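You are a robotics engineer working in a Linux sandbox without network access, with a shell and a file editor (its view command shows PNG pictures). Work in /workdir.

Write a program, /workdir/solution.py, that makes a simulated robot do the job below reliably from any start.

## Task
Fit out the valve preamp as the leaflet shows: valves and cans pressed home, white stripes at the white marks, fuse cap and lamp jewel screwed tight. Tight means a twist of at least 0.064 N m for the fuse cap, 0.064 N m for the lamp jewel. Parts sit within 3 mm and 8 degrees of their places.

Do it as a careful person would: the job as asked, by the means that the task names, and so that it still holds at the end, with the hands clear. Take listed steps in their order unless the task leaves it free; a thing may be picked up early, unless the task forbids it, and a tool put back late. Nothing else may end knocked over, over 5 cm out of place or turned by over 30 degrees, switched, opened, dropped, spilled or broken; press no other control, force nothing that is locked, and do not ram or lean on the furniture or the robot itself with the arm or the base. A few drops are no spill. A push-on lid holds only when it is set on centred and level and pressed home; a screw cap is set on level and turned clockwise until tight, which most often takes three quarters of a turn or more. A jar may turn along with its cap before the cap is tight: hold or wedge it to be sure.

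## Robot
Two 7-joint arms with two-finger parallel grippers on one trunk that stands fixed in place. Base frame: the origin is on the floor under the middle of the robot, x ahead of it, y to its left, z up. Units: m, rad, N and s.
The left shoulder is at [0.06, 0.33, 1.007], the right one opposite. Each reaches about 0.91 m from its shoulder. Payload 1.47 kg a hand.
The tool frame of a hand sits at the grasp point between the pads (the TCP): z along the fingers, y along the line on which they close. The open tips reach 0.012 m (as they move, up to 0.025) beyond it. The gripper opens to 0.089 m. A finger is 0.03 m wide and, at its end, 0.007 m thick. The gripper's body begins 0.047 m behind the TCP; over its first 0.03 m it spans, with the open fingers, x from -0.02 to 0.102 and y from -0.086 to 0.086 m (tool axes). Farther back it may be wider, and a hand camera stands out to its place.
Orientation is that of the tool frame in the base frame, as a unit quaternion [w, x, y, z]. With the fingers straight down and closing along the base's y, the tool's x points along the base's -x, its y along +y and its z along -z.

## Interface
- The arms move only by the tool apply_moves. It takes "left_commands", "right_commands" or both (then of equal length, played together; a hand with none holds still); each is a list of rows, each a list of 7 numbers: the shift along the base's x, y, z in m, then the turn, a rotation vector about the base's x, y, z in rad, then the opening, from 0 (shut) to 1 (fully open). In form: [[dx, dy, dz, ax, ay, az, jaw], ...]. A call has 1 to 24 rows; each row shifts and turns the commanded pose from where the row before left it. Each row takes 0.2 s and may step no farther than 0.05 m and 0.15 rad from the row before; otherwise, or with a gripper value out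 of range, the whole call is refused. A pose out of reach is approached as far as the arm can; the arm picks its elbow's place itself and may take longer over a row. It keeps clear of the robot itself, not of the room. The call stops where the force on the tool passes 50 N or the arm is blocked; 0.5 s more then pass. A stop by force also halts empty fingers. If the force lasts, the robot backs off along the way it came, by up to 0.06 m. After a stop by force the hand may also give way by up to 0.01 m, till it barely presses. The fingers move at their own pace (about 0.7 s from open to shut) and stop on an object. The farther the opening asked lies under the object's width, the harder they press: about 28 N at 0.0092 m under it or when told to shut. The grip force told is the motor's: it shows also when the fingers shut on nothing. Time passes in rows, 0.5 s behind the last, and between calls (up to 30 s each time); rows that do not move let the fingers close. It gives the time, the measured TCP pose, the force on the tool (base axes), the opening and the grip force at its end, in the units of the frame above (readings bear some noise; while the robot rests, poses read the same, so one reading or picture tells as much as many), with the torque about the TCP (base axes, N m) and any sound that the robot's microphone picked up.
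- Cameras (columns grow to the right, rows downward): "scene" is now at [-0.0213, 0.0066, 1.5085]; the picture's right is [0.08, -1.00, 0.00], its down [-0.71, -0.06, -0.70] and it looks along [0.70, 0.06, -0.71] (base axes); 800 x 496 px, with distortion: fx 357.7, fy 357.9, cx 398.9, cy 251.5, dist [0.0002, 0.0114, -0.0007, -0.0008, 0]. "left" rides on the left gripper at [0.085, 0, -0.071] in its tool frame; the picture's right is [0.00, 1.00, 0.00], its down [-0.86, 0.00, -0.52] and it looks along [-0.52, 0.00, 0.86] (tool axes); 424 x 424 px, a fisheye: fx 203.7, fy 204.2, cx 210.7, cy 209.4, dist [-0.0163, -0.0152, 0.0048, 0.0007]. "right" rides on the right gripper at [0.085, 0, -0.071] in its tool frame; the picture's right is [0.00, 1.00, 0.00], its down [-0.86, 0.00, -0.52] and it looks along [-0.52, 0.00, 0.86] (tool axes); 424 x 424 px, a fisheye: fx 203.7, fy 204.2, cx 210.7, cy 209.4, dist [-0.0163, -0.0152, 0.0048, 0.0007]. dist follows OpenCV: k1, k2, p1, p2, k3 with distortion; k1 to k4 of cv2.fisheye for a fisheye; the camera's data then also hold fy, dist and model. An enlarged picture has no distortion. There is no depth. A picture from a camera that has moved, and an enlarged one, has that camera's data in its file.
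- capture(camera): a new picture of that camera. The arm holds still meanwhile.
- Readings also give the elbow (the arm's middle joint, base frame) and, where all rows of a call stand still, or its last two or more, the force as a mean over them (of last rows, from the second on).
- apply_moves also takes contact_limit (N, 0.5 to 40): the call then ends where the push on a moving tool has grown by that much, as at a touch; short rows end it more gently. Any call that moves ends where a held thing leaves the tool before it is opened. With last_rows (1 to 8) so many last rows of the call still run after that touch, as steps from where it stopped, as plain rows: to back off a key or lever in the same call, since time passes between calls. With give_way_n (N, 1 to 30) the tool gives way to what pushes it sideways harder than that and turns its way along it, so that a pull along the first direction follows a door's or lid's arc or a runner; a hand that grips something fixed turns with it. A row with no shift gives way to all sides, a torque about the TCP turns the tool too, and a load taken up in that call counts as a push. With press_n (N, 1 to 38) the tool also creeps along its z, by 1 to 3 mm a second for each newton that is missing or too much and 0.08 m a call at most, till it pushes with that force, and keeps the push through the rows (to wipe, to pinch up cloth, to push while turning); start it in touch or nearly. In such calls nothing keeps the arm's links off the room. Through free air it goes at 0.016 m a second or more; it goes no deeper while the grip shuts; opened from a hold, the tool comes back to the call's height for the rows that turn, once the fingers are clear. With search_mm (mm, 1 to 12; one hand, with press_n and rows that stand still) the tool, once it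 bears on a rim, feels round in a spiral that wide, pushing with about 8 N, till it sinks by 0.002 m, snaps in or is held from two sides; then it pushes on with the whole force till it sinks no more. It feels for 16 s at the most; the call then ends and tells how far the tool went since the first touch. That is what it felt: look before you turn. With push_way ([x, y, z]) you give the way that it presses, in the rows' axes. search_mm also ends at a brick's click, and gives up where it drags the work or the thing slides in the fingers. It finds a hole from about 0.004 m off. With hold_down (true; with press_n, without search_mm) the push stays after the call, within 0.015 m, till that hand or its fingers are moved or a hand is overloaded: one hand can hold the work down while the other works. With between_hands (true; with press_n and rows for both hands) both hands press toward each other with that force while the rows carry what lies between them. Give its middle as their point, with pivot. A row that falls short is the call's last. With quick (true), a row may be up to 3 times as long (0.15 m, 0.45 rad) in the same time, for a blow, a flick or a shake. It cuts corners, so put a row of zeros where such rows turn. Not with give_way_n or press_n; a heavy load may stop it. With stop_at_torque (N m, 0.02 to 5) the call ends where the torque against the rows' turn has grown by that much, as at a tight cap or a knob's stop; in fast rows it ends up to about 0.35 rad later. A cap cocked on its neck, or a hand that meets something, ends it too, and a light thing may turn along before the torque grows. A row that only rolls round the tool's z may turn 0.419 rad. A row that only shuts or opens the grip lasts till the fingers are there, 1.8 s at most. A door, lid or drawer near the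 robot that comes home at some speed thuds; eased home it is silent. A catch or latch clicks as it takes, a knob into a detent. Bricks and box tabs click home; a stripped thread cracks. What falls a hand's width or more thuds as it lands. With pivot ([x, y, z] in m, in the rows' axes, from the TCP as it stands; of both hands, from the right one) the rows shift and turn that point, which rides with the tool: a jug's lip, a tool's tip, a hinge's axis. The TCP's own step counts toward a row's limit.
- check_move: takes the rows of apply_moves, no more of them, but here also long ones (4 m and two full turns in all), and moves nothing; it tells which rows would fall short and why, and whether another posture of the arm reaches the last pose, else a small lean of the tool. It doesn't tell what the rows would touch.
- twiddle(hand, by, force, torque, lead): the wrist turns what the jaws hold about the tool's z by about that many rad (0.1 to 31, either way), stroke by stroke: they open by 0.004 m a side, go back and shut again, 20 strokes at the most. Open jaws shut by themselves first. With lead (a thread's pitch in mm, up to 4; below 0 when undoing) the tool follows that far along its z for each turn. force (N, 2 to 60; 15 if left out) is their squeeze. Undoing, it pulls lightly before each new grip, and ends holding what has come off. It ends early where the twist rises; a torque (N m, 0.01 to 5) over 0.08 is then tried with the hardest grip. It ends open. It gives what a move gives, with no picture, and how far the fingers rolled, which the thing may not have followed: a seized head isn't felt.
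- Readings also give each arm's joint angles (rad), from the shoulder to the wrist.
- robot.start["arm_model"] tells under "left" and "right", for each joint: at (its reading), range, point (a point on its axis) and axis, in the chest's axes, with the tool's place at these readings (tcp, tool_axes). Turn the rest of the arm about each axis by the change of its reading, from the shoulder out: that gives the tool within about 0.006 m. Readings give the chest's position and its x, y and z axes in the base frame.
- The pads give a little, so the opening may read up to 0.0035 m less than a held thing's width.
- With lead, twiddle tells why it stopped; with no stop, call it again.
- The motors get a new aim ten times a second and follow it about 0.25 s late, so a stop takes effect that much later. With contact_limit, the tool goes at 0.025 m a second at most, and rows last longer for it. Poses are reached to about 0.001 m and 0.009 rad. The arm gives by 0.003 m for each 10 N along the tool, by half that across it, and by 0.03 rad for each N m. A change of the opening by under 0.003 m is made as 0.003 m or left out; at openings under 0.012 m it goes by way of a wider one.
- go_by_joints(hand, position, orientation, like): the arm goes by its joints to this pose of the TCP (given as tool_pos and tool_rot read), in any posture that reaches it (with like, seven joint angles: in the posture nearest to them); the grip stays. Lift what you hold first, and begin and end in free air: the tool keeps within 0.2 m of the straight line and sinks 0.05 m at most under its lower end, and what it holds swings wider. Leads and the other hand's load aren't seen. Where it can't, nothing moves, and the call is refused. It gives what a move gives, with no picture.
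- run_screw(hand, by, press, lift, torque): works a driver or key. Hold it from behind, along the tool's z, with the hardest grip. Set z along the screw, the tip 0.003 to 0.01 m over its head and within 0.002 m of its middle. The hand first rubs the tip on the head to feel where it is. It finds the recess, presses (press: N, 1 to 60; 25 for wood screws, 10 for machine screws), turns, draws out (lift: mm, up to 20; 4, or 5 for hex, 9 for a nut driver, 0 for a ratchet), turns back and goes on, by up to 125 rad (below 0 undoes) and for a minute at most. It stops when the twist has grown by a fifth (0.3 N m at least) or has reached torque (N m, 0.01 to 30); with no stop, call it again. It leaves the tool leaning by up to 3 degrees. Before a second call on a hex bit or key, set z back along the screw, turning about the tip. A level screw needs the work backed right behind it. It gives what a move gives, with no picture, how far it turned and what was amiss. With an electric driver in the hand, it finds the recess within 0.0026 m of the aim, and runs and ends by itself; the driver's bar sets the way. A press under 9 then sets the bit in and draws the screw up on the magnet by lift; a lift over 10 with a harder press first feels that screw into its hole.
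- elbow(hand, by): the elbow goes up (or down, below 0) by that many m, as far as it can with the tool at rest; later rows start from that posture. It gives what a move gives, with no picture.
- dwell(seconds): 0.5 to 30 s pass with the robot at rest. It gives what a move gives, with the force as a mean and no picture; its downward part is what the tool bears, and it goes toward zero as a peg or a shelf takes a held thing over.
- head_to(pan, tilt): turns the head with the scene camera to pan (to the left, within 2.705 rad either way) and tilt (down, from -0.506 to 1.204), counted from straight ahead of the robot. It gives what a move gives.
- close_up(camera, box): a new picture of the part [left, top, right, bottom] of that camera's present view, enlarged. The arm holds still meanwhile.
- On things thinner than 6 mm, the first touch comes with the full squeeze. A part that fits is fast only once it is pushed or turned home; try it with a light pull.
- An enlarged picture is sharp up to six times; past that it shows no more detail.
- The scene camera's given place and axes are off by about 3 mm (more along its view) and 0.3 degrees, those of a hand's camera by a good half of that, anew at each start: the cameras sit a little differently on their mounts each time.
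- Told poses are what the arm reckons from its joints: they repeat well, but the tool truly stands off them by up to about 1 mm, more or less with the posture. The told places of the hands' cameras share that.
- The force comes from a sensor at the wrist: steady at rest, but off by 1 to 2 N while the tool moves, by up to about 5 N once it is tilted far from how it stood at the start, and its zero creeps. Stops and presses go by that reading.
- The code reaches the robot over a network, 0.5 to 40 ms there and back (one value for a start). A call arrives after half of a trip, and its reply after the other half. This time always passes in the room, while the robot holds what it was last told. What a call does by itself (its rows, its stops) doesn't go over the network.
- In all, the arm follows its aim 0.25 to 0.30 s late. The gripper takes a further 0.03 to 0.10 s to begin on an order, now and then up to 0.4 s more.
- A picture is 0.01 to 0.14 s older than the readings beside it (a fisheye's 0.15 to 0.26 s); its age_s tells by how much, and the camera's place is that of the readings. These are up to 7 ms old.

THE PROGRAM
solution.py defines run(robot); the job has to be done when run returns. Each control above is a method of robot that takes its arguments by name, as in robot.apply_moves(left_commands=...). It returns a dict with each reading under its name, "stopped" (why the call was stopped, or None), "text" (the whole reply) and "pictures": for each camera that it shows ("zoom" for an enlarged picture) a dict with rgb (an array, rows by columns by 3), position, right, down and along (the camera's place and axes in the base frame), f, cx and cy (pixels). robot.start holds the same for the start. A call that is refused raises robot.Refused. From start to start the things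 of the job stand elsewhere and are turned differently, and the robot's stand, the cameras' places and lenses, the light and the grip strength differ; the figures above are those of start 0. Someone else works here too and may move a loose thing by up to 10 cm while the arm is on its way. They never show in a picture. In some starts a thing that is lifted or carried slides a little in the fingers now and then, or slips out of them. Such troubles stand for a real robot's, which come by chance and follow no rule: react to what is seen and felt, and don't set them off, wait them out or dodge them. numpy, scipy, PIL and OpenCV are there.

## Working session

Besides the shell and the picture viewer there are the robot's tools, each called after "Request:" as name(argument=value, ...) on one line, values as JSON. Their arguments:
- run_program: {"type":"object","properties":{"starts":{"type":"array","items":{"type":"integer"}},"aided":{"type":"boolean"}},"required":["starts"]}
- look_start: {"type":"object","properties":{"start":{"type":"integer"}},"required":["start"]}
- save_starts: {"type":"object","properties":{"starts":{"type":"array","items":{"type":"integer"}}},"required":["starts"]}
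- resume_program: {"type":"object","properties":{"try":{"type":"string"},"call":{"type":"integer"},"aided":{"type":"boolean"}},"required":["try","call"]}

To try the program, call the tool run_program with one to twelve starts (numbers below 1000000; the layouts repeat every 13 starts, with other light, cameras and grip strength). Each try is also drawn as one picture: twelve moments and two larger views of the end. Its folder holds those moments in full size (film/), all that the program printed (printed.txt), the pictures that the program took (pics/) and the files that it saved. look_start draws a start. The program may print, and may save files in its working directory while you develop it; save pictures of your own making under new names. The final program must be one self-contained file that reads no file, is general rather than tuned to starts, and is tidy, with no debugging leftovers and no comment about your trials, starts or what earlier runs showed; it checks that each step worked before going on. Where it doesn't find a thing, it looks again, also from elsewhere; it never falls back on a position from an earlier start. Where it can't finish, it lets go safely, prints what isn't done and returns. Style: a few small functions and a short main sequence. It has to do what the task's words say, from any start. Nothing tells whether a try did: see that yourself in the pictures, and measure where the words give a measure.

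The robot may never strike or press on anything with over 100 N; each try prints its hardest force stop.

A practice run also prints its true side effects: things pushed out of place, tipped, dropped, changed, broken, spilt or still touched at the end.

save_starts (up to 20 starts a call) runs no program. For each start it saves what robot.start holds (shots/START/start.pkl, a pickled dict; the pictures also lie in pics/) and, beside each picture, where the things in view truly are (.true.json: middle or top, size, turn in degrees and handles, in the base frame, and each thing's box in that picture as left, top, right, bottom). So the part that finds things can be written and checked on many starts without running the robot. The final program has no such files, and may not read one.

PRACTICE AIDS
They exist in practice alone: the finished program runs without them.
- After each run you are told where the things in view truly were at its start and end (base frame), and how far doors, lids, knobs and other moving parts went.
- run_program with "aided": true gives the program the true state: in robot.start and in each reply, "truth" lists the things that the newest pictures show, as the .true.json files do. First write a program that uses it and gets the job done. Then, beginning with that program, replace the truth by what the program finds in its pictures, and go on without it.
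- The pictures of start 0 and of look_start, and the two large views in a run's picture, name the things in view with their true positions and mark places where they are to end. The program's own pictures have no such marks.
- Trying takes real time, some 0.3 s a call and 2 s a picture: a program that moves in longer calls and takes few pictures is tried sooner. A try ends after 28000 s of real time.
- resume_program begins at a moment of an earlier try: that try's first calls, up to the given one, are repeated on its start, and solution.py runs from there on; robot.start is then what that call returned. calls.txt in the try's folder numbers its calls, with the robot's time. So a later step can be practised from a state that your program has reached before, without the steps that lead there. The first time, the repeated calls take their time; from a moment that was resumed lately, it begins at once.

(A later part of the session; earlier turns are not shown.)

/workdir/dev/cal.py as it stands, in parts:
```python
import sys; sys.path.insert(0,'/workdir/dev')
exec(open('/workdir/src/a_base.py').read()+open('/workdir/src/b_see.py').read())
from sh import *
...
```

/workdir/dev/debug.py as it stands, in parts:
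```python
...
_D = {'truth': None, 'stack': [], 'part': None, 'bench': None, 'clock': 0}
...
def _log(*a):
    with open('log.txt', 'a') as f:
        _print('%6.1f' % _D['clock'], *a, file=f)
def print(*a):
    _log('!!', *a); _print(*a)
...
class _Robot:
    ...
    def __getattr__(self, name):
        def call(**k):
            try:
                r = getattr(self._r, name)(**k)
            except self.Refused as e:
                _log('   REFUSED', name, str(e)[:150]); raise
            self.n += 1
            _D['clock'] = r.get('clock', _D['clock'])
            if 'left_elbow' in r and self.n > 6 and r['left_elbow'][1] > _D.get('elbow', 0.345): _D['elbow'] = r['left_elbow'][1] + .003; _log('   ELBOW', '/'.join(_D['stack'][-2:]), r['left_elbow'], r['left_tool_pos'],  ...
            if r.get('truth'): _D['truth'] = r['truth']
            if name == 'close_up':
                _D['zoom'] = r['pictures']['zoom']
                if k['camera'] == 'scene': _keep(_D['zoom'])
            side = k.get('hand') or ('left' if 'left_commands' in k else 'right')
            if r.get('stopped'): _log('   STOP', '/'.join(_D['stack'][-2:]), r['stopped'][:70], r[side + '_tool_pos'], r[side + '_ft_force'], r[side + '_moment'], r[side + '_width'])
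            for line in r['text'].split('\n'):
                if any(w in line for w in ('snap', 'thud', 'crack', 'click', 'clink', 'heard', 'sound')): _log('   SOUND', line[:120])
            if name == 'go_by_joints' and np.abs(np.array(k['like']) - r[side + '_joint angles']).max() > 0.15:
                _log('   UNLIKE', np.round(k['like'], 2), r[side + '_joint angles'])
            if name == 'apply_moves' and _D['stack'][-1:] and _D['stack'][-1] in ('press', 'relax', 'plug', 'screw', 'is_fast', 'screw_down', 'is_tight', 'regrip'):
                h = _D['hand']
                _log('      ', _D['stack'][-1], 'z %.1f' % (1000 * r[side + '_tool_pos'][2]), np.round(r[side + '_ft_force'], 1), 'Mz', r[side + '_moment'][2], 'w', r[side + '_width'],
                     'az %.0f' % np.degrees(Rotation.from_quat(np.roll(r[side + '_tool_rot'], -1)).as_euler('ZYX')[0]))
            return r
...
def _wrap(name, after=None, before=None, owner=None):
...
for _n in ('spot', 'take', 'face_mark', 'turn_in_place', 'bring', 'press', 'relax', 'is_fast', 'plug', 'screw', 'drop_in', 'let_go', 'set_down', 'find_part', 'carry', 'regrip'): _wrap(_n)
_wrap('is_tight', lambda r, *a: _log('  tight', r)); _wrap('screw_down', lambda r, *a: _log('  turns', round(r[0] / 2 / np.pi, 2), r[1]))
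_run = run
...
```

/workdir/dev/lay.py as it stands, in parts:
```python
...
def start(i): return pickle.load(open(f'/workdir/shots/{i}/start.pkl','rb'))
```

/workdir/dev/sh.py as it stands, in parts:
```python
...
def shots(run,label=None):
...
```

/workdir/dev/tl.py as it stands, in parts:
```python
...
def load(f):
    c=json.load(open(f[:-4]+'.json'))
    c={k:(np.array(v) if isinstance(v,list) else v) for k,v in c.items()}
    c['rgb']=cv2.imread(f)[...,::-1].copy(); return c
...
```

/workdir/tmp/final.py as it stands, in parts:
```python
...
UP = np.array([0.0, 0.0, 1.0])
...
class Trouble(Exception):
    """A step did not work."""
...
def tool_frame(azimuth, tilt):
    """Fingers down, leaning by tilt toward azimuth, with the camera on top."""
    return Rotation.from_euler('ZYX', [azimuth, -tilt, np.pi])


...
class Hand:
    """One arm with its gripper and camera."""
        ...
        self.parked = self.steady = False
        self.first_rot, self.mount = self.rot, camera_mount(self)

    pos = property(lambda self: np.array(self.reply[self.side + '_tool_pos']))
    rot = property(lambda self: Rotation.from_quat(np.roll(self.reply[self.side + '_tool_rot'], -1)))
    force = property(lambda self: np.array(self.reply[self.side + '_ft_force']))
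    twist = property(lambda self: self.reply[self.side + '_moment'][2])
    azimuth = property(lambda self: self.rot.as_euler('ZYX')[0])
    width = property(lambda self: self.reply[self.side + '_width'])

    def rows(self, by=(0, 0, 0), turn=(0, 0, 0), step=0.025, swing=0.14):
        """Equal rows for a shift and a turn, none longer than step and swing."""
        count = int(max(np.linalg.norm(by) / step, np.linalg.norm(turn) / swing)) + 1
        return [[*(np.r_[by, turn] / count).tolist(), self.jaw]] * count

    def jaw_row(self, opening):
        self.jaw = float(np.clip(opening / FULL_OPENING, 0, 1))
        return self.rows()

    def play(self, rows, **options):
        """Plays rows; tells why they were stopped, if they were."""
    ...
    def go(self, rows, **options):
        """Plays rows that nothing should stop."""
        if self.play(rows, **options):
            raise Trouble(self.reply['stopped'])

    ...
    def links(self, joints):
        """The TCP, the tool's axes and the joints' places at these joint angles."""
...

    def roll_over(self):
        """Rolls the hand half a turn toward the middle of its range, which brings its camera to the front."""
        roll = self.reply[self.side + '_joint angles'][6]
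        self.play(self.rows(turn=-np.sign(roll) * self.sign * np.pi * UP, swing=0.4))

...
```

```bash
cd /workdir; cat > dev/trav.py <<'E'
import sys,pickle,types,glob; sys.path[:0]=['/workdir/dev','/workdir/tmp']
import numpy as np, final as F
from scipy.optimize import least_squares
from scipy.spatial.transform import Rotation as R
from multiprocessing import Pool
np.set_printoptions(precision=2,suppress=True,linewidth=170)
r=types.SimpleNamespace(start=pickle.load(open('/workdir/shots/10/start.pkl','rb')))
H={s:F.Hand(r,s) for s in('left','right')}
def posture(self,pos,rot,near,W):
    def error(j):
        tcp,axes,places=self.links(j)
        outward=np.maximum(0,self.sign*places[3:5,1]-0.35)*(20 if self.side=='left' else 1)
        return np.r_[100*(tcp-pos),20*(axes-rot.as_matrix()).ravel(),W*(j-near),outward]
    low,high=self.model['range'].T
    return least_squares(error,np.clip(near,low+.11,high-.11),bounds=(low+.1,high-.1)).x
def stages(self,a,b,W,depth=0):
    between=(a[2]+b[2])/2
    stray=self.links(between)[0]-(self.links(a[2])[0]+self.links(b[2])[0])/2
    leeway=0.006+max(0,min(a[0][2],b[0][2])-0.97)/2
    if stray[2]>-leeway and np.linalg.norm(stray)<4*leeway: return [b]
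    if depth==4: return [(*b[:2],None)]
    pos,rot=(a[0]+b[0])/2,R.concatenate([a[1],b[1]]).mean()
    m=(pos,rot,posture(self,pos,rot,between,W))
    return stages(self,a,m,W,depth+1)+stages(self,m,b,W,depth+1)
def trips():
    out=[]
    for run in sorted(glob.glob('/workdir/runs/03[234]*')+glob.glob('/workdir/runs/027*')):
        last=None;part=None
        with open(run+'/shots.pkl','rb') as f:
            while True:
                try: s=pickle.load(f)
                except EOFError: break
                q=s['reply']
                if 'side' not in q:
                    if last: out.append((last[0],(last[1]+[-.04,0,.99-last[1][2]] if last[1][1]<.2 else np.r_[last[1][:2],.89],last[2]),(np.array([.36,.3*H[last[0]].sign,1.13]),F.tool_frame(0,0)),'park'))
                    last=None; continue
                if 'survey' in s['label']: continue
                cur=(q['side'],np.r_[q['pos'][:2],max(q['pos'][2],.89)],R.from_quat(q['rot']))
                a=last[1:] if last else (np.array([.36,.3*H[cur[0]].sign,1.13]),F.tool_frame(0,0))
                if np.linalg.norm(a[0]-cur[1])>.03: out.append((cur[0],a,cur[1:],s['label']))
                last=cur
    return out
WS={'old':np.full(7,.2),'j5':np.array([.1,.1,.1,.1,.6,.1,.1]),'j5b':np.array([.05,.05,.05,.05,1,.05,.05]),'j2':np.array([.1,.6,.1,.1,.6,.1,.1])}
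def job(t):
    side,a,b,label=t; h=H[side]; a=(*a,h.posture(*a)); b=(*b,h.posture(*b)); res={}
    for k,W in WS.items():
        st=stages(h,a,b,W); j=a[2]; sink=0; ey=0; pa=a[0]; err=0
        for at,way,like in st:
            if like is None: continue
            err=max(err,np.linalg.norm(h.links(like)[0]-at))
            for u in np.linspace(0,1,9):
                tcp,ax,pl=h.links(j+(like-j)*u); sink=max(sink,min(a[0][2],b[0][2])-tcp[2]); ey=max(ey,pl[3][1])
            j=like
        res[k]=(len(st),any(s[2] is None for s in st),sink,ey,err)
    return side,label,res
if __name__=='__main__':
    T=trips(); rng=np.random.default_rng(0); print(len(T)); T=[T[i] for i in rng.permutation(len(T))[:500]]
    with Pool(2) as P: out=P.map(job,T)
    for side in H:
        for k in WS:
            v=np.array([o[2][k] for o in out if o[0]==side],float)
            print(side,k,len(v),'stages mean %.2f max %d'%(v[:,0].mean(),v[:,0].max()),'none',int(v[:,1].sum()),'sink mm',1000*np.sort(v[:,2])[-4:],'elbow %.3f'%v[:,3].max(),'err %.4f'%v[:,4].max())
E
time python3 dev/trav.py
```

```text
1081
left old 326 stages mean 2.54 max 6 none 15 sink mm [6.38 6.4  6.45 7.74] elbow 0.357 err 0.0005
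left j5 326 stages mean 2.56 max 6 none 23 sink mm [75.04 75.31 77.71 78.12] elbow 0.353 err 0.0002
left j5b 326 stages mean 2.65 max 7 none 23 sink mm [68.33 72.03 72.06 74.63] elbow 0.357 err 0.0001
left j2 326 stages mean 2.52 max 6 none 23 sink mm [35.32 45.35 47.9  54.69] elbow 0.353 err 0.0002
right old 174 stages mean 2.52 max 10 none 5 sink mm [14.82 18.6  42.   48.84] elbow 0.000 err 0.0001
right j5 174 stages mean 2.63 max 10 none 14 sink mm [114.64 116.55 124.35 178.29] elbow 0.000 err 0.0001
right j5b 174 stages mean 2.55 max 10 none 11 sink mm [113.28 113.73 121.6  163.41] elbow 0.000 err 0.0001
right j2 174 stages mean 2.63 max 10 none 14 sink mm [121.61 126.45 128.05 186.12] elbow 0.000 err 0.0001
real	0m22.303s
user	0m42.989s
sys	0m0.144s
```

```bash
cd /workdir; cat > tmp/st2.py <<'E'
import sys; sys.path[:0]=['/workdir/dev']
from trav import *
h=H['right']; p0,r0=np.array([0.36,-0.30,1.13]),F.tool_frame(0,0)
p1,r1=np.array([.6425,-.2105,.90]),F.tool_frame(np.radians(-34),np.radians(60))
for u in np.linspace(0,1,9):
    p=p0+(p1-p0)*u; rr=R.from_rotvec((r1*r0.inv()).as_rotvec()*u)*r0
    j=h.posture(p,rr); print(u,j,h.links(j)[2][3])
T=trips(); rng=np.random.default_rng(0); T=[T[i] for i in rng.permutation(len(T))[:500]]; n=0
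for t in T:
    side,a,b,label=t; h=H[side]; a=(*a,h.posture(*a)); b=(*b,h.posture(*b)); st=stages(h,a,b,WS['old'])
    if any(s[2] is None for s in st):
        print(side,label,a[0],a[2],'->',b[0],np.degrees(b[1].as_euler('ZYX')[:2]).round(),b[2],''.join('N' if s[2] is None else 'j' for s in st)); n+=1
        if n>11: break
E
python3 tmp/st2.py
```

```text
0.0 [ 0.1  -0.57  0.    2.09  0.    1.62  0.1 ] [-0.05 -0.34  1.28]
0.125 [ 0.03 -0.57  0.1   2.21 -0.    1.39  0.18] [-0.05 -0.33  1.28]
0.25 [-0.07 -0.56  0.23  2.31 -0.01  1.15  0.28] [-0.05 -0.31  1.28]
0.375 [-0.22 -0.53  0.41  2.39 -0.01  0.9   0.39] [-0.04 -0.29  1.28]
0.5 [-0.46 -0.5   0.69  2.45 -0.02  0.66  0.52] [-0.02 -0.25  1.28]
0.625 [-0.82 -0.51  1.08  2.46 -0.01  0.44  0.67] [ 0.01 -0.21  1.27]
0.75 [-1.17 -0.61  1.45  2.43 -0.    0.26  0.86] [ 0.05 -0.16  1.25]
0.875 [ 1.73  0.8  -1.45  2.35  0.01  0.15  1.07] [ 0.08 -0.11  1.21]
1.0 [ 1.6   1.04 -1.33  2.22  0.01  0.11  1.3 ] [ 0.1  -0.07  1.15]
left face_mark/spot [0.36 0.3  1.13] [ 0.1  -0.57  0.    2.09  0.    1.62  0.1 ] -> [0.58 0.27 0.89] [ 17. -35.] [ 1.57  0.32 -1.39  2.48  0.    0.06  0.56] jjjjN
left take/spot [0.52 0.21 0.9 ] [-0.85 -0.27  1.18  2.63 -0.01  0.06  0.46] -> [0.67 0.22 0.89] [-10. -50.] [ 0.18  0.37  0.01  2.29 -0.   -0.4  -0.  ] jjjNjj
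left take/spot [0.52 0.21 0.9 ] [-0.86 -0.28  1.2   2.64 -0.01  0.05  0.47] -> [0.67 0.22 0.89] [-10. -50.] [ 0.2   0.37 -0.01  2.29  0.   -0.4   0.01] jjjjNj
left face_mark/spot [0.36 0.3  1.13] [ 0.1  -0.57  0.    2.09  0.    1.62  0.1 ] -> [0.57 0.32 0.89] [  8. -35.] [ 1.32  0.12 -1.28  2.54 -0.   -0.04  0.21] jjjjN
right take/spot [ 0.36 -0.3   1.13] [ 0.1  -0.57  0.    2.09  0.    1.62  0.1 ] -> [ 0.59 -0.23  0.89] [-40. -45.] [ 1.66  0.75 -1.35  2.3   0.    0.31  1.2 ] jjjjNj
left face_mark/spot [0.36 0.3  1.13] [ 0.1  -0.57  0.    2.09  0.    1.62  0.1 ] -> [0.57 0.23 0.89] [ 16. -35.] [ 1.65  0.37 -1.38  2.45  0.    0.11  0.66] jjjjN
left take/spot [0.52 0.31 0.89] [-1.05 -0.31  1.18  2.7  -0.01  0.02  0.53] -> [0.66 0.36 0.89] [  2. -40.] [-0.1   0.28  0.05  2.27  0.   -0.11 -0.03] jjjNjj
left face_mark/spot [0.36 0.3  1.13] [ 0.1  -0.57  0.    2.09  0.    1.62  0.1 ] -> [0.57 0.31 0.89] [ 12. -35.] [ 1.48  0.22 -1.39  2.52  0.    0.    0.37] jjjjN
left face_mark/spot [0.36 0.3  1.13] [ 0.1  -0.57  0.    2.09  0.    1.62  0.1 ] -> [0.58 0.27 0.89] [ 26. -35.] [ 1.59  0.42 -1.39  2.43  0.    0.17  0.76] jjjjN
left face_mark/spot [0.36 0.3  1.13] [ 0.1  -0.57  0.    2.09  0.    1.62  0.1 ] -> [0.59 0.18 0.89] [ 34. -35.] [ 1.59  0.56 -1.24  2.2  -0.01  0.43  1.09] jjjjNj
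right take/spot [ 0.36 -0.3   1.13] [ 0.1  -0.57  0.    2.09  0.    1.62  0.1 ] -> [ 0.59 -0.23  0.89] [-35. -55.] [ 1.74  0.93 -1.38  2.4   0.01  0.1   1.27] jjjjNj
left face_mark/spot [0.36 0.3  1.13] [ 0.1  -0.57  0.    2.09  0.    1.62  0.1 ] -> [0.59 0.18 0.89] [ 34. -35.] [ 1.61  0.56 -1.26  2.22 -0.01  0.42  1.09] jjjjNj
```

```bash
cd /workdir; cat > dev/trav2.py <<'E'
import sys; sys.path[:0]=['/workdir/dev']
from trav import *
def stage(h,cur,pos,rot,like,D):
    p,q,joints=cur
    for _ in range(D):
        between=(joints+like)/2
        stray=h.links(between)[0]-(h.links(joints)[0]+h.links(like)[0])/2
        leeway=0.006+max(0,min(p[2],pos[2])-0.97)/2
        if stray[2]>-leeway and np.linalg.norm(stray)<4*leeway: return pos,rot,like
        pos,rot=(p+pos)/2,R.concatenate([q,rot]).mean(); like=h.posture(pos,rot,between)
def loop(h,a,b,D,lag):
    cur=a; st=[]
    for _ in range(20):
        s=stage(h,cur,*b,D)
        if s is None: break
        j=s[2].copy()
        if lag and abs(j[1])<.03: d=(j[0]-cur[2][0])*.8; j[0]-=d; j[2]+=d
        cur=(s[0],s[1],j); st.append(cur)
        if s[2] is b[2]: return st
    return st+[(*b[:2],None)]
def job(t):
    side,a,b,label=t; h=H[side]; a=(*a,h.posture(*a)); b=(*b,h.posture(*b)); res={}
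    for k,st in dict(old=stages(h,a,b,WS['old']),deep=stages(h,a,b,WS['old'],-3),loop=loop(h,a,b,7,0),lag=loop(h,a,b,7,1)).items():
        j=a[2]; sink=0; ey=0; err=0
        for at,way,like in st:
            if like is None: continue
            err=max(err,np.linalg.norm(h.links(like)[0]-at))
            for u in np.linspace(0,1,9):
                tcp,ax,pl=h.links(j+(like-j)*u); sink=max(sink,min(a[0][2],b[0][2])-tcp[2]); ey=max(ey,pl[3][1])
            j=like
        res[k]=(len(st),any(s[2] is None for s in st),sink,ey,err)
    return side,label,res
if __name__=='__main__':
    T=trips()
    with Pool(2) as P: out=P.map(job,T)
    for side in H:
        for k in out[0][2]:
            v=np.array([o[2][k] for o in out if o[0]==side],float)
            print(side,k,len(v),'stages mean %.2f max %d'%(v[:,0].mean(),v[:,0].max()),'none',int(v[:,1].sum()),'sink mm',1000*np.sort(v[:,2])[-4:],'elbow %.3f'%v[:,3].max(),'err %.4f'%v[:,4].max())
E
time python3 dev/trav2.py
```

```text
left old 652 stages mean 2.51 max 7 none 40 sink mm [12.38 14.24 16.77 18.29] elbow 0.359 err 0.0005
left deep 652 stages mean 2.62 max 9 none 7 sink mm [ 8.11  8.22  8.72 11.65] elbow 0.359 err 0.0005
left loop 652 stages mean 2.53 max 21 none 4 sink mm [7.93 7.94 8.11 9.85] elbow 0.359 err 0.0002
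left lag 652 stages mean 2.55 max 21 none 4 sink mm [7.93 7.94 8.11 9.85] elbow 0.359 err 0.0034
right old 429 stages mean 2.53 max 10 none 17 sink mm [42.   46.08 48.84 60.32] elbow 0.000 err 0.0001
right deep 429 stages mean 2.62 max 11 none 5 sink mm [12.04 19.55 24.73 53.41] elbow 0.000 err 0.0003
right loop 429 stages mean 2.47 max 18 none 3 sink mm [5.6  5.66 5.71 5.98] elbow 0.000 err 0.0001
right lag 429 stages mean 2.50 max 18 none 3 sink mm [5.6  5.66 5.71 5.98] elbow 0.000 err 0.0035
real	0m48.431s
user	1m33.952s
sys	0m0.140s
```

```bash
cd /workdir; cat > tmp/st3.py <<'E'
import sys; sys.path[:0]=['/workdir/dev']
from trav2 import *
def job2(t):
    side,a,b,label=t; h=H[side]; a=(*a,h.posture(*a)); b=(*b,h.posture(*b)); st=loop(h,a,b,7,0)
    return side,label,a,b,st
if __name__=='__main__':
    with Pool(2) as P: out=P.map(job2,trips())
    print(np.bincount([len(o[4]) for o in out]))
    for side,label,a,b,st in out:
        if st[-1][2] is None:
            print(side,label,len(st),a[0],a[2],'->',b[0],np.degrees(b[1].as_euler('ZYX')[:2]).round(),b[2],'\n     last',st[-2][0],st[-2][2],'elbow',H[side].links(st[-2][2])[2][3],H[side].links(b[2])[2][3])
E
python3 tmp/st3.py
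```

```text
[  0 361 346 167  96  37  27  28   5   6   3   0   0   0   0   0   0   0   1   0   0   4]
left take/spot 21 [0.52 0.21 0.9 ] [-0.86 -0.28  1.2   2.64 -0.01  0.05  0.48] -> [0.67 0.22 0.89] [-11. -50.] [ 0.16  0.37  0.03  2.3  -0.   -0.4  -0.01] 
     last [0.66 0.22 0.89] [-0.25  0.38  0.36  1.96 -2.4   0.03  2.25] elbow [0.21 0.35 1.26] [0.21 0.3  1.26]
right take/spot 18 [ 0.36 -0.3   1.13] [ 0.1  -0.57  0.    2.09  0.    1.62  0.1 ] -> [ 0.56 -0.21  0.89] [ -2. -55.] [ 1.55  0.51 -1.23  2.68  0.02 -0.57  0.6 ] 
     last [ 0.55 -0.21  0.9 ] [ 1.86  0.05 -1.65  2.4  -2.3   0.22  2.51] elbow [ 0.11 -0.31  1.3 ] [ 0.11 -0.17  1.25]
right take/spot 5 [ 0.36 -0.3   1.13] [ 0.1  -0.57  0.    2.09  0.    1.62  0.1 ] -> [ 0.56 -0.21  0.89] [  3. -50.] [ 1.42  0.31 -1.13  2.67  0.03 -0.5   0.35] 
     last [ 0.55 -0.22  0.91] [ 1.64 -0.25 -1.47  2.44 -2.02  0.29  1.93] elbow [ 0.12 -0.39  1.29] [ 0.12 -0.23  1.28]
right take/spot 8 [ 0.36 -0.3   1.13] [ 0.1  -0.57  0.    2.09  0.    1.62  0.1 ] -> [ 0.57 -0.2   0.89] [ -6. -55.] [ 1.65  0.63 -1.29  2.63  0.02 -0.47  0.76] 
     last [ 0.55 -0.21  0.91] [ 1.85  0.09 -1.62  2.4  -2.03  0.22  2.32] elbow [ 0.1  -0.29  1.3 ] [ 0.1  -0.14  1.23]
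left take/spot 21 [0.52 0.21 0.9 ] [-0.86 -0.28  1.2   2.64 -0.01  0.05  0.47] -> [0.67 0.22 0.89] [-10. -50.] [ 0.2   0.37 -0.01  2.29  0.   -0.4   0.01] 
     last [0.66 0.22 0.89] [-0.25  0.38  0.36  1.96 -2.37  0.04  2.22] elbow [0.21 0.35 1.26] [0.21 0.3  1.26]
left take/spot 21 [0.55 0.22 0.9 ] [-1.16 -0.28  1.44  2.56 -0.01  0.07  0.52] -> [0.69 0.24 0.89] [ -3. -50.] [ 0.41  0.44 -0.28  2.21  0.01 -0.36  0.16] 
     last [0.69 0.24 0.89] [-0.16  0.43  0.22  1.88 -2.21  0.06  2.14] elbow [0.23 0.35 1.25] [0.22 0.28 1.25]
left take/spot 21 [0.52 0.21 0.9 ] [-0.85 -0.27  1.18  2.63 -0.01  0.06  0.46] -> [0.67 0.22 0.89] [-10. -50.] [ 0.18  0.37  0.01  2.29 -0.   -0.4  -0.  ] 
     last [0.66 0.22 0.89] [-0.25  0.37  0.36  1.97 -2.35  0.03  2.2 ] elbow [0.21 0.35 1.26] [0.21 0.3  1.26]
```

```bash
cd /workdir; cat > dev/trav3.py <<'E'
import sys; sys.path[:0]=['/workdir/dev']
from trav import *
def stage(h,cur,pos,rot,like,mode):
    p,q,joints=cur
    for _ in range(7):
        between=(joints+like)/2
        tcp,axes,_=h.links(between)
        stray=tcp-(h.links(joints)[0]+h.links(like)[0])/2
        leeway=0.006+max(0,min(p[2],pos[2])-0.97)/2
        if stray[2]>-leeway and np.linalg.norm(stray)<4*leeway: return pos,rot,like
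        pos=(p+pos)/2
        rot=R.concatenate([q,rot]).mean() if mode==0 else R.from_matrix(axes) if mode==1 else R.concatenate([q,rot,R.from_matrix(axes),R.from_matrix(axes)]).mean()
        like=h.posture(pos,rot,between)
def loop(h,a,b,mode):
    cur=a; st=[]
    for _ in range(14):
        s=stage(h,cur,*b,mode)
        if s is None: break
        j=s[2].copy()
        if abs(j[1])<.03: d=(j[0]-cur[2][0])*.8; j[0]-=d; j[2]+=d
        cur=(s[0],s[1],j); st.append(cur)
        if s[2] is b[2]: return st
    return st+[(*b[:2],None)]
def job(t):
    side,a,b,label=t; h=H[side]; a=(*a,h.posture(*a)); b=(*b,h.posture(*b)); res={}
    for k in range(3):
        st=loop(h,a,b,k); j=a[2]; sink=0; ey=0; err=0; dev=0; wl=9
        line=R.from_rotvec((b[1]*a[1].inv()).as_rotvec()*np.linspace(0,1,30)[:,None])*a[1]
        for at,way,like in st:
            if like is None: continue
            err=max(err,np.linalg.norm(h.links(like)[0]-at))
            for u in np.linspace(0,1,9):
                tcp,ax,pl=h.links(j+(like-j)*u); sink=max(sink,min(a[0][2],b[0][2])-tcp[2]); ey=max(ey,pl[3][1]); wl=min(wl,pl[5][2])
                if tcp[2]<.95: dev=max(dev,(line.inv()*R.from_matrix(ax)).magnitude().min())
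            j=like
        res[k]=(len(st),any(s[2] is None for s in st),sink,ey,err,np.degrees(dev),wl)
    return side,label,res
if __name__=='__main__':
    T=trips()
    with Pool(2) as P: out=P.map(job,T)
    for side in H:
        for k in out[0][2]:
            v=np.array([o[2][k] for o in out if o[0]==side],float)
            print(side,k,len(v),'stages mean %.2f max %d'%(v[:,0].mean(),v[:,0].max()),'none',int(v[:,1].sum()),'sink mm',1000*np.sort(v[:,2])[-3:],'elbow %.3f'%v[:,3].max(),'err %.4f'%v[:,4].max(),'dev',np.percentile(v[:,5],[50,90,99,100]),'wrist low %.3f'%v[:,6].min())
E
time python3 dev/trav3.py
```

```text
left 0 652 stages mean 2.52 max 15 none 4 sink mm [7.94 8.11 9.85] elbow 0.359 err 0.0034 dev [0.72 3.27 6.28 9.88] wrist low 0.963
left 1 652 stages mean 2.32 max 12 none 0 sink mm [5.97 6.   8.11] elbow 0.367 err 0.0032 dev [ 1.07 16.94 21.15 21.82] wrist low 0.963
left 2 652 stages mean 2.36 max 11 none 0 sink mm [7.07 7.26 8.11] elbow 0.360 err 0.0035 dev [ 0.95 10.2  13.49 13.99] wrist low 0.963
right 0 429 stages mean 2.49 max 15 none 3 sink mm [5.66 5.71 5.98] elbow 0.000 err 0.0035 dev [0.8  1.74 3.29 5.01] wrist low 0.969
right 1 429 stages mean 2.43 max 9 none 0 sink mm [5.88 5.89 5.97] elbow 0.000 err 0.0022 dev [ 0.99 12.55 33.59 39.55] wrist low 0.970
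right 2 429 stages mean 2.41 max 8 none 0 sink mm [5.86 5.88 5.9 ] elbow 0.000 err 0.0044 dev [ 0.91  7.37 18.3  24.22] wrist low 0.970
real	0m39.286s
user	1m16.656s
sys	0m0.187s
```

```bash
cd /workdir; sed -i 's/R.from_matrix(axes) if mode==1/R.concatenate([q,rot,R.from_matrix(axes)]).mean() if mode==1/' dev/trav3.py; cat >> dev/trav3.py <<'E'
    for lab in sorted({o[1] for o in out}):
        print(lab,[np.percentile([o[2][k][5] for o in out if o[1]==lab],[90,100]) for k in range(3)])
E
python3 dev/trav3.py
```

```text
left 0 652 stages mean 2.52 max 15 none 4 sink mm [7.94 8.11 9.85] elbow 0.359 err 0.0034 dev [0.72 3.27 6.28 9.88] wrist low 0.963
left 1 652 stages mean 2.36 max 10 none 1 sink mm [7.62 8.02 8.11] elbow 0.358 err 0.0039 dev [ 0.93  8.03 10.41 11.97] wrist low 0.963
left 2 652 stages mean 2.36 max 11 none 0 sink mm [7.07 7.26 8.11] elbow 0.360 err 0.0035 dev [ 0.95 10.2  13.49 13.99] wrist low 0.963
right 0 429 stages mean 2.49 max 15 none 3 sink mm [5.66 5.71 5.98] elbow 0.000 err 0.0035 dev [0.8  1.74 3.29 5.01] wrist low 0.969
right 1 429 stages mean 2.45 max 9 none 0 sink mm [5.76 5.91 5.97] elbow 0.000 err 0.0022 dev [ 0.9   5.21 13.2  17.64] wrist low 0.970
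right 2 429 stages mean 2.41 max 8 none 0 sink mm [5.86 5.88 5.9 ] elbow 0.000 err 0.0044 dev [ 0.91  7.37 18.3  24.22] wrist low 0.970
align [array([0., 0.]), array([0., 0.]), array([0., 0.])]
bring/spot_seat [array([1.65, 3.65]), array([ 3.65, 17.64]), array([ 4.96, 24.22])]
face_mark/spot [array([3.85, 9.88]), array([ 9.88, 10.85]), array([12.96, 13.99])]
has_slid/spot_held [array([1.22, 1.26]), array([1.85, 1.92]), array([2.17, 2.28])]
park [array([0.  , 0.98]), array([0.  , 0.94]), array([0.  , 0.93])]
straighten/spot_held [array([1.15, 1.3 ]), array([2.95, 3.25]), array([3.97, 4.46])]
take/spot [array([3.23, 6.64]), array([ 8.44, 12.5 ]), array([11.16, 17.55])]
```

```bash
cd /workdir; python3 - <<'E'
p='/workdir/src/a_base.py'; s=open(p).read()
a=s.index('    def stages(self'); b=s.index('    def roll_over')
s=s[:a]+'''    def stage(self, pos, rot, like):
        """Halves the way to a pose and posture till the joints keep the tool near the straight line; or None."""
        joints = self.joints
        for _ in range(7):
            between = (joints + like) / 2
            tcp, axes, _ = self.links(between)
            stray = tcp - (self.links(joints)[0] + self.links(like)[0]) / 2
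            leeway = 0.006 + max(0, min(self.pos[2], pos[2]) - 0.97) / 2
            if stray[2] > -leeway and np.linalg.norm(stray) < 4 * leeway:
                return pos, rot, like
            natural = Rotation.from_matrix(axes)  # leaning toward this turn spares the wrist a flip
            pos, rot = (self.pos + pos) / 2, Rotation.concatenate([self.rot, rot, natural, natural]).mean()
            like = self.posture(pos, rot, between)
        return None

    def travel(self, pos, rot):
        """Goes straight to a pose, by the joints so that the elbow stays off the wall."""
        goal = self.posture(pos, rot)
        for _ in range(14):
            stage = self.stage(pos, rot, goal)
            if stage is None:
                break
            self.swing(*stage)
            if stage[2] is goal:
                return
        self.glide(pos, rot)

    def swing(self, pos, rot, like):
        """Goes to a pose in the posture nearest to like, or by rows if that is refused."""
        self.parked = self.steady = False
        try:
            self.reply = self.robot.go_by_joints(hand=self.side, position=pos.tolist(), like=like.tolist(),
                                                 orientation=np.roll(rot.as_quat(), 1).tolist())
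        except self.robot.Refused:
            self.glide(pos, rot)
        if self.reply['stopped']:
            raise Trouble(self.reply['stopped'])

    def glide(self, pos, rot):
        self.go(self.rows(pos - self.pos, (rot * self.rot.inv()).as_rotvec()))

'''+s[b:]
s=s.replace('''        roll = self.reply[self.side + '_joint angles'][6]
        self.play(self.rows(turn=-np.sign(roll) * self.sign * np.pi * UP, swing=0.4))''','''        self.play(self.rows(turn=-np.sign(self.joints[6]) * self.sign * np.pi * UP, swing=0.4))''')
s=s.replace('''    width = property(lambda self: self.reply[self.side + '_width'])
''','''    width = property(lambda self: self.reply[self.side + '_width'])
    joints = property(lambda self: np.array(self.reply[self.side + '_joint angles']))
''')
s=s.replace('''            tcp, axes, _ = self.links(between)
''','''            tcp, axes = self.links(between)[:2]
''')
open(p,'w').write(s)
p='/workdir/dev/debug.py'; s=open(p).read()
s=s.replace("_wrap('is_tight'","_wrap('glide', lambda r, h, pos, rot: _log('!! GLIDE', h.side, pos, h.joints), owner=Hand)\n_wrap('is_tight'")
s=s.replace("            if r.get('truth'): _D['truth'] = r['truth']\n","""            if r.get('truth'):
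                for t in r['truth']:
                    if 'block' in t['name'] or 'leaflet' in t['name']:
                        c = np.array(t['centre']); seen = _D.setdefault('blocks', [])
                        k = next((k for k in seen if k[0] == t['name'] and np.linalg.norm(k[1] - c) < .025), None)
                        if k is None: seen.append([t['name'], c])
                        elif np.linalg.norm(k[1] - c) > .0012: _log('!! MOVED', k, c); k[1] = c
                _D['truth'] = r['truth']
""")
open(p,'w').write(s)
E
bash dev/mk.sh; awk 'length>120{print FILENAME": "FNR}' tmp/final.py; python3 - <<'E'
import sys,pickle,types,numpy as np
sys.path[:0]=['/workdir/tmp']
import final as F
from scipy.spatial.transform import Rotation as R
start=pickle.load(open('/workdir/shots/10/start.pkl','rb'))
class Rb:
    Refused=KeyError
    def __init__(s): s.start=start
    def go_by_joints(s,hand,position,like,orientation):
        print(np.round(position,2),np.round(like,2)); return {hand+'_tool_pos':position,hand+'_tool_rot':orientation,hand+'_joint angles':like,'stopped':None}
h=F.Hand(Rb(),'right'); p=np.array([.36,-.3,1.13]); h.swing(p,F.tool_frame(0,0),h.posture(p,F.tool_frame(0,0)))
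h.travel(np.array([.6425,-.2105,.90]),F.tool_frame(np.radians(-34),np.radians(60)))
E
```

```text
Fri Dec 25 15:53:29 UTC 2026
[ 0.36 -0.3   1.13] [ 0.1  -0.57  0.    2.09  0.    1.62  0.1 ]
[ 0.5  -0.26  1.01] [ 0.79 -0.24 -0.46  2.17 -0.41  1.09  0.89]
[ 0.54 -0.24  0.99] [ 1.03 -0.12 -0.68  2.15 -0.53  0.97  1.09]
[ 0.56 -0.24  0.96] [ 1.29  0.01 -0.96  2.14 -0.58  0.86  1.21]
[ 0.58 -0.23  0.95] [ 1.48  0.18 -1.17  2.14 -0.53  0.72  1.25]
[ 0.6  -0.22  0.94] [ 1.56  0.37 -1.28  2.16 -0.43  0.57  1.26]
[ 0.62 -0.22  0.92] [ 1.6   0.69 -1.34  2.2  -0.23  0.33  1.27]
[ 0.64 -0.21  0.9 ] [ 1.6   1.04 -1.33  2.22  0.01  0.11  1.3 ]
```

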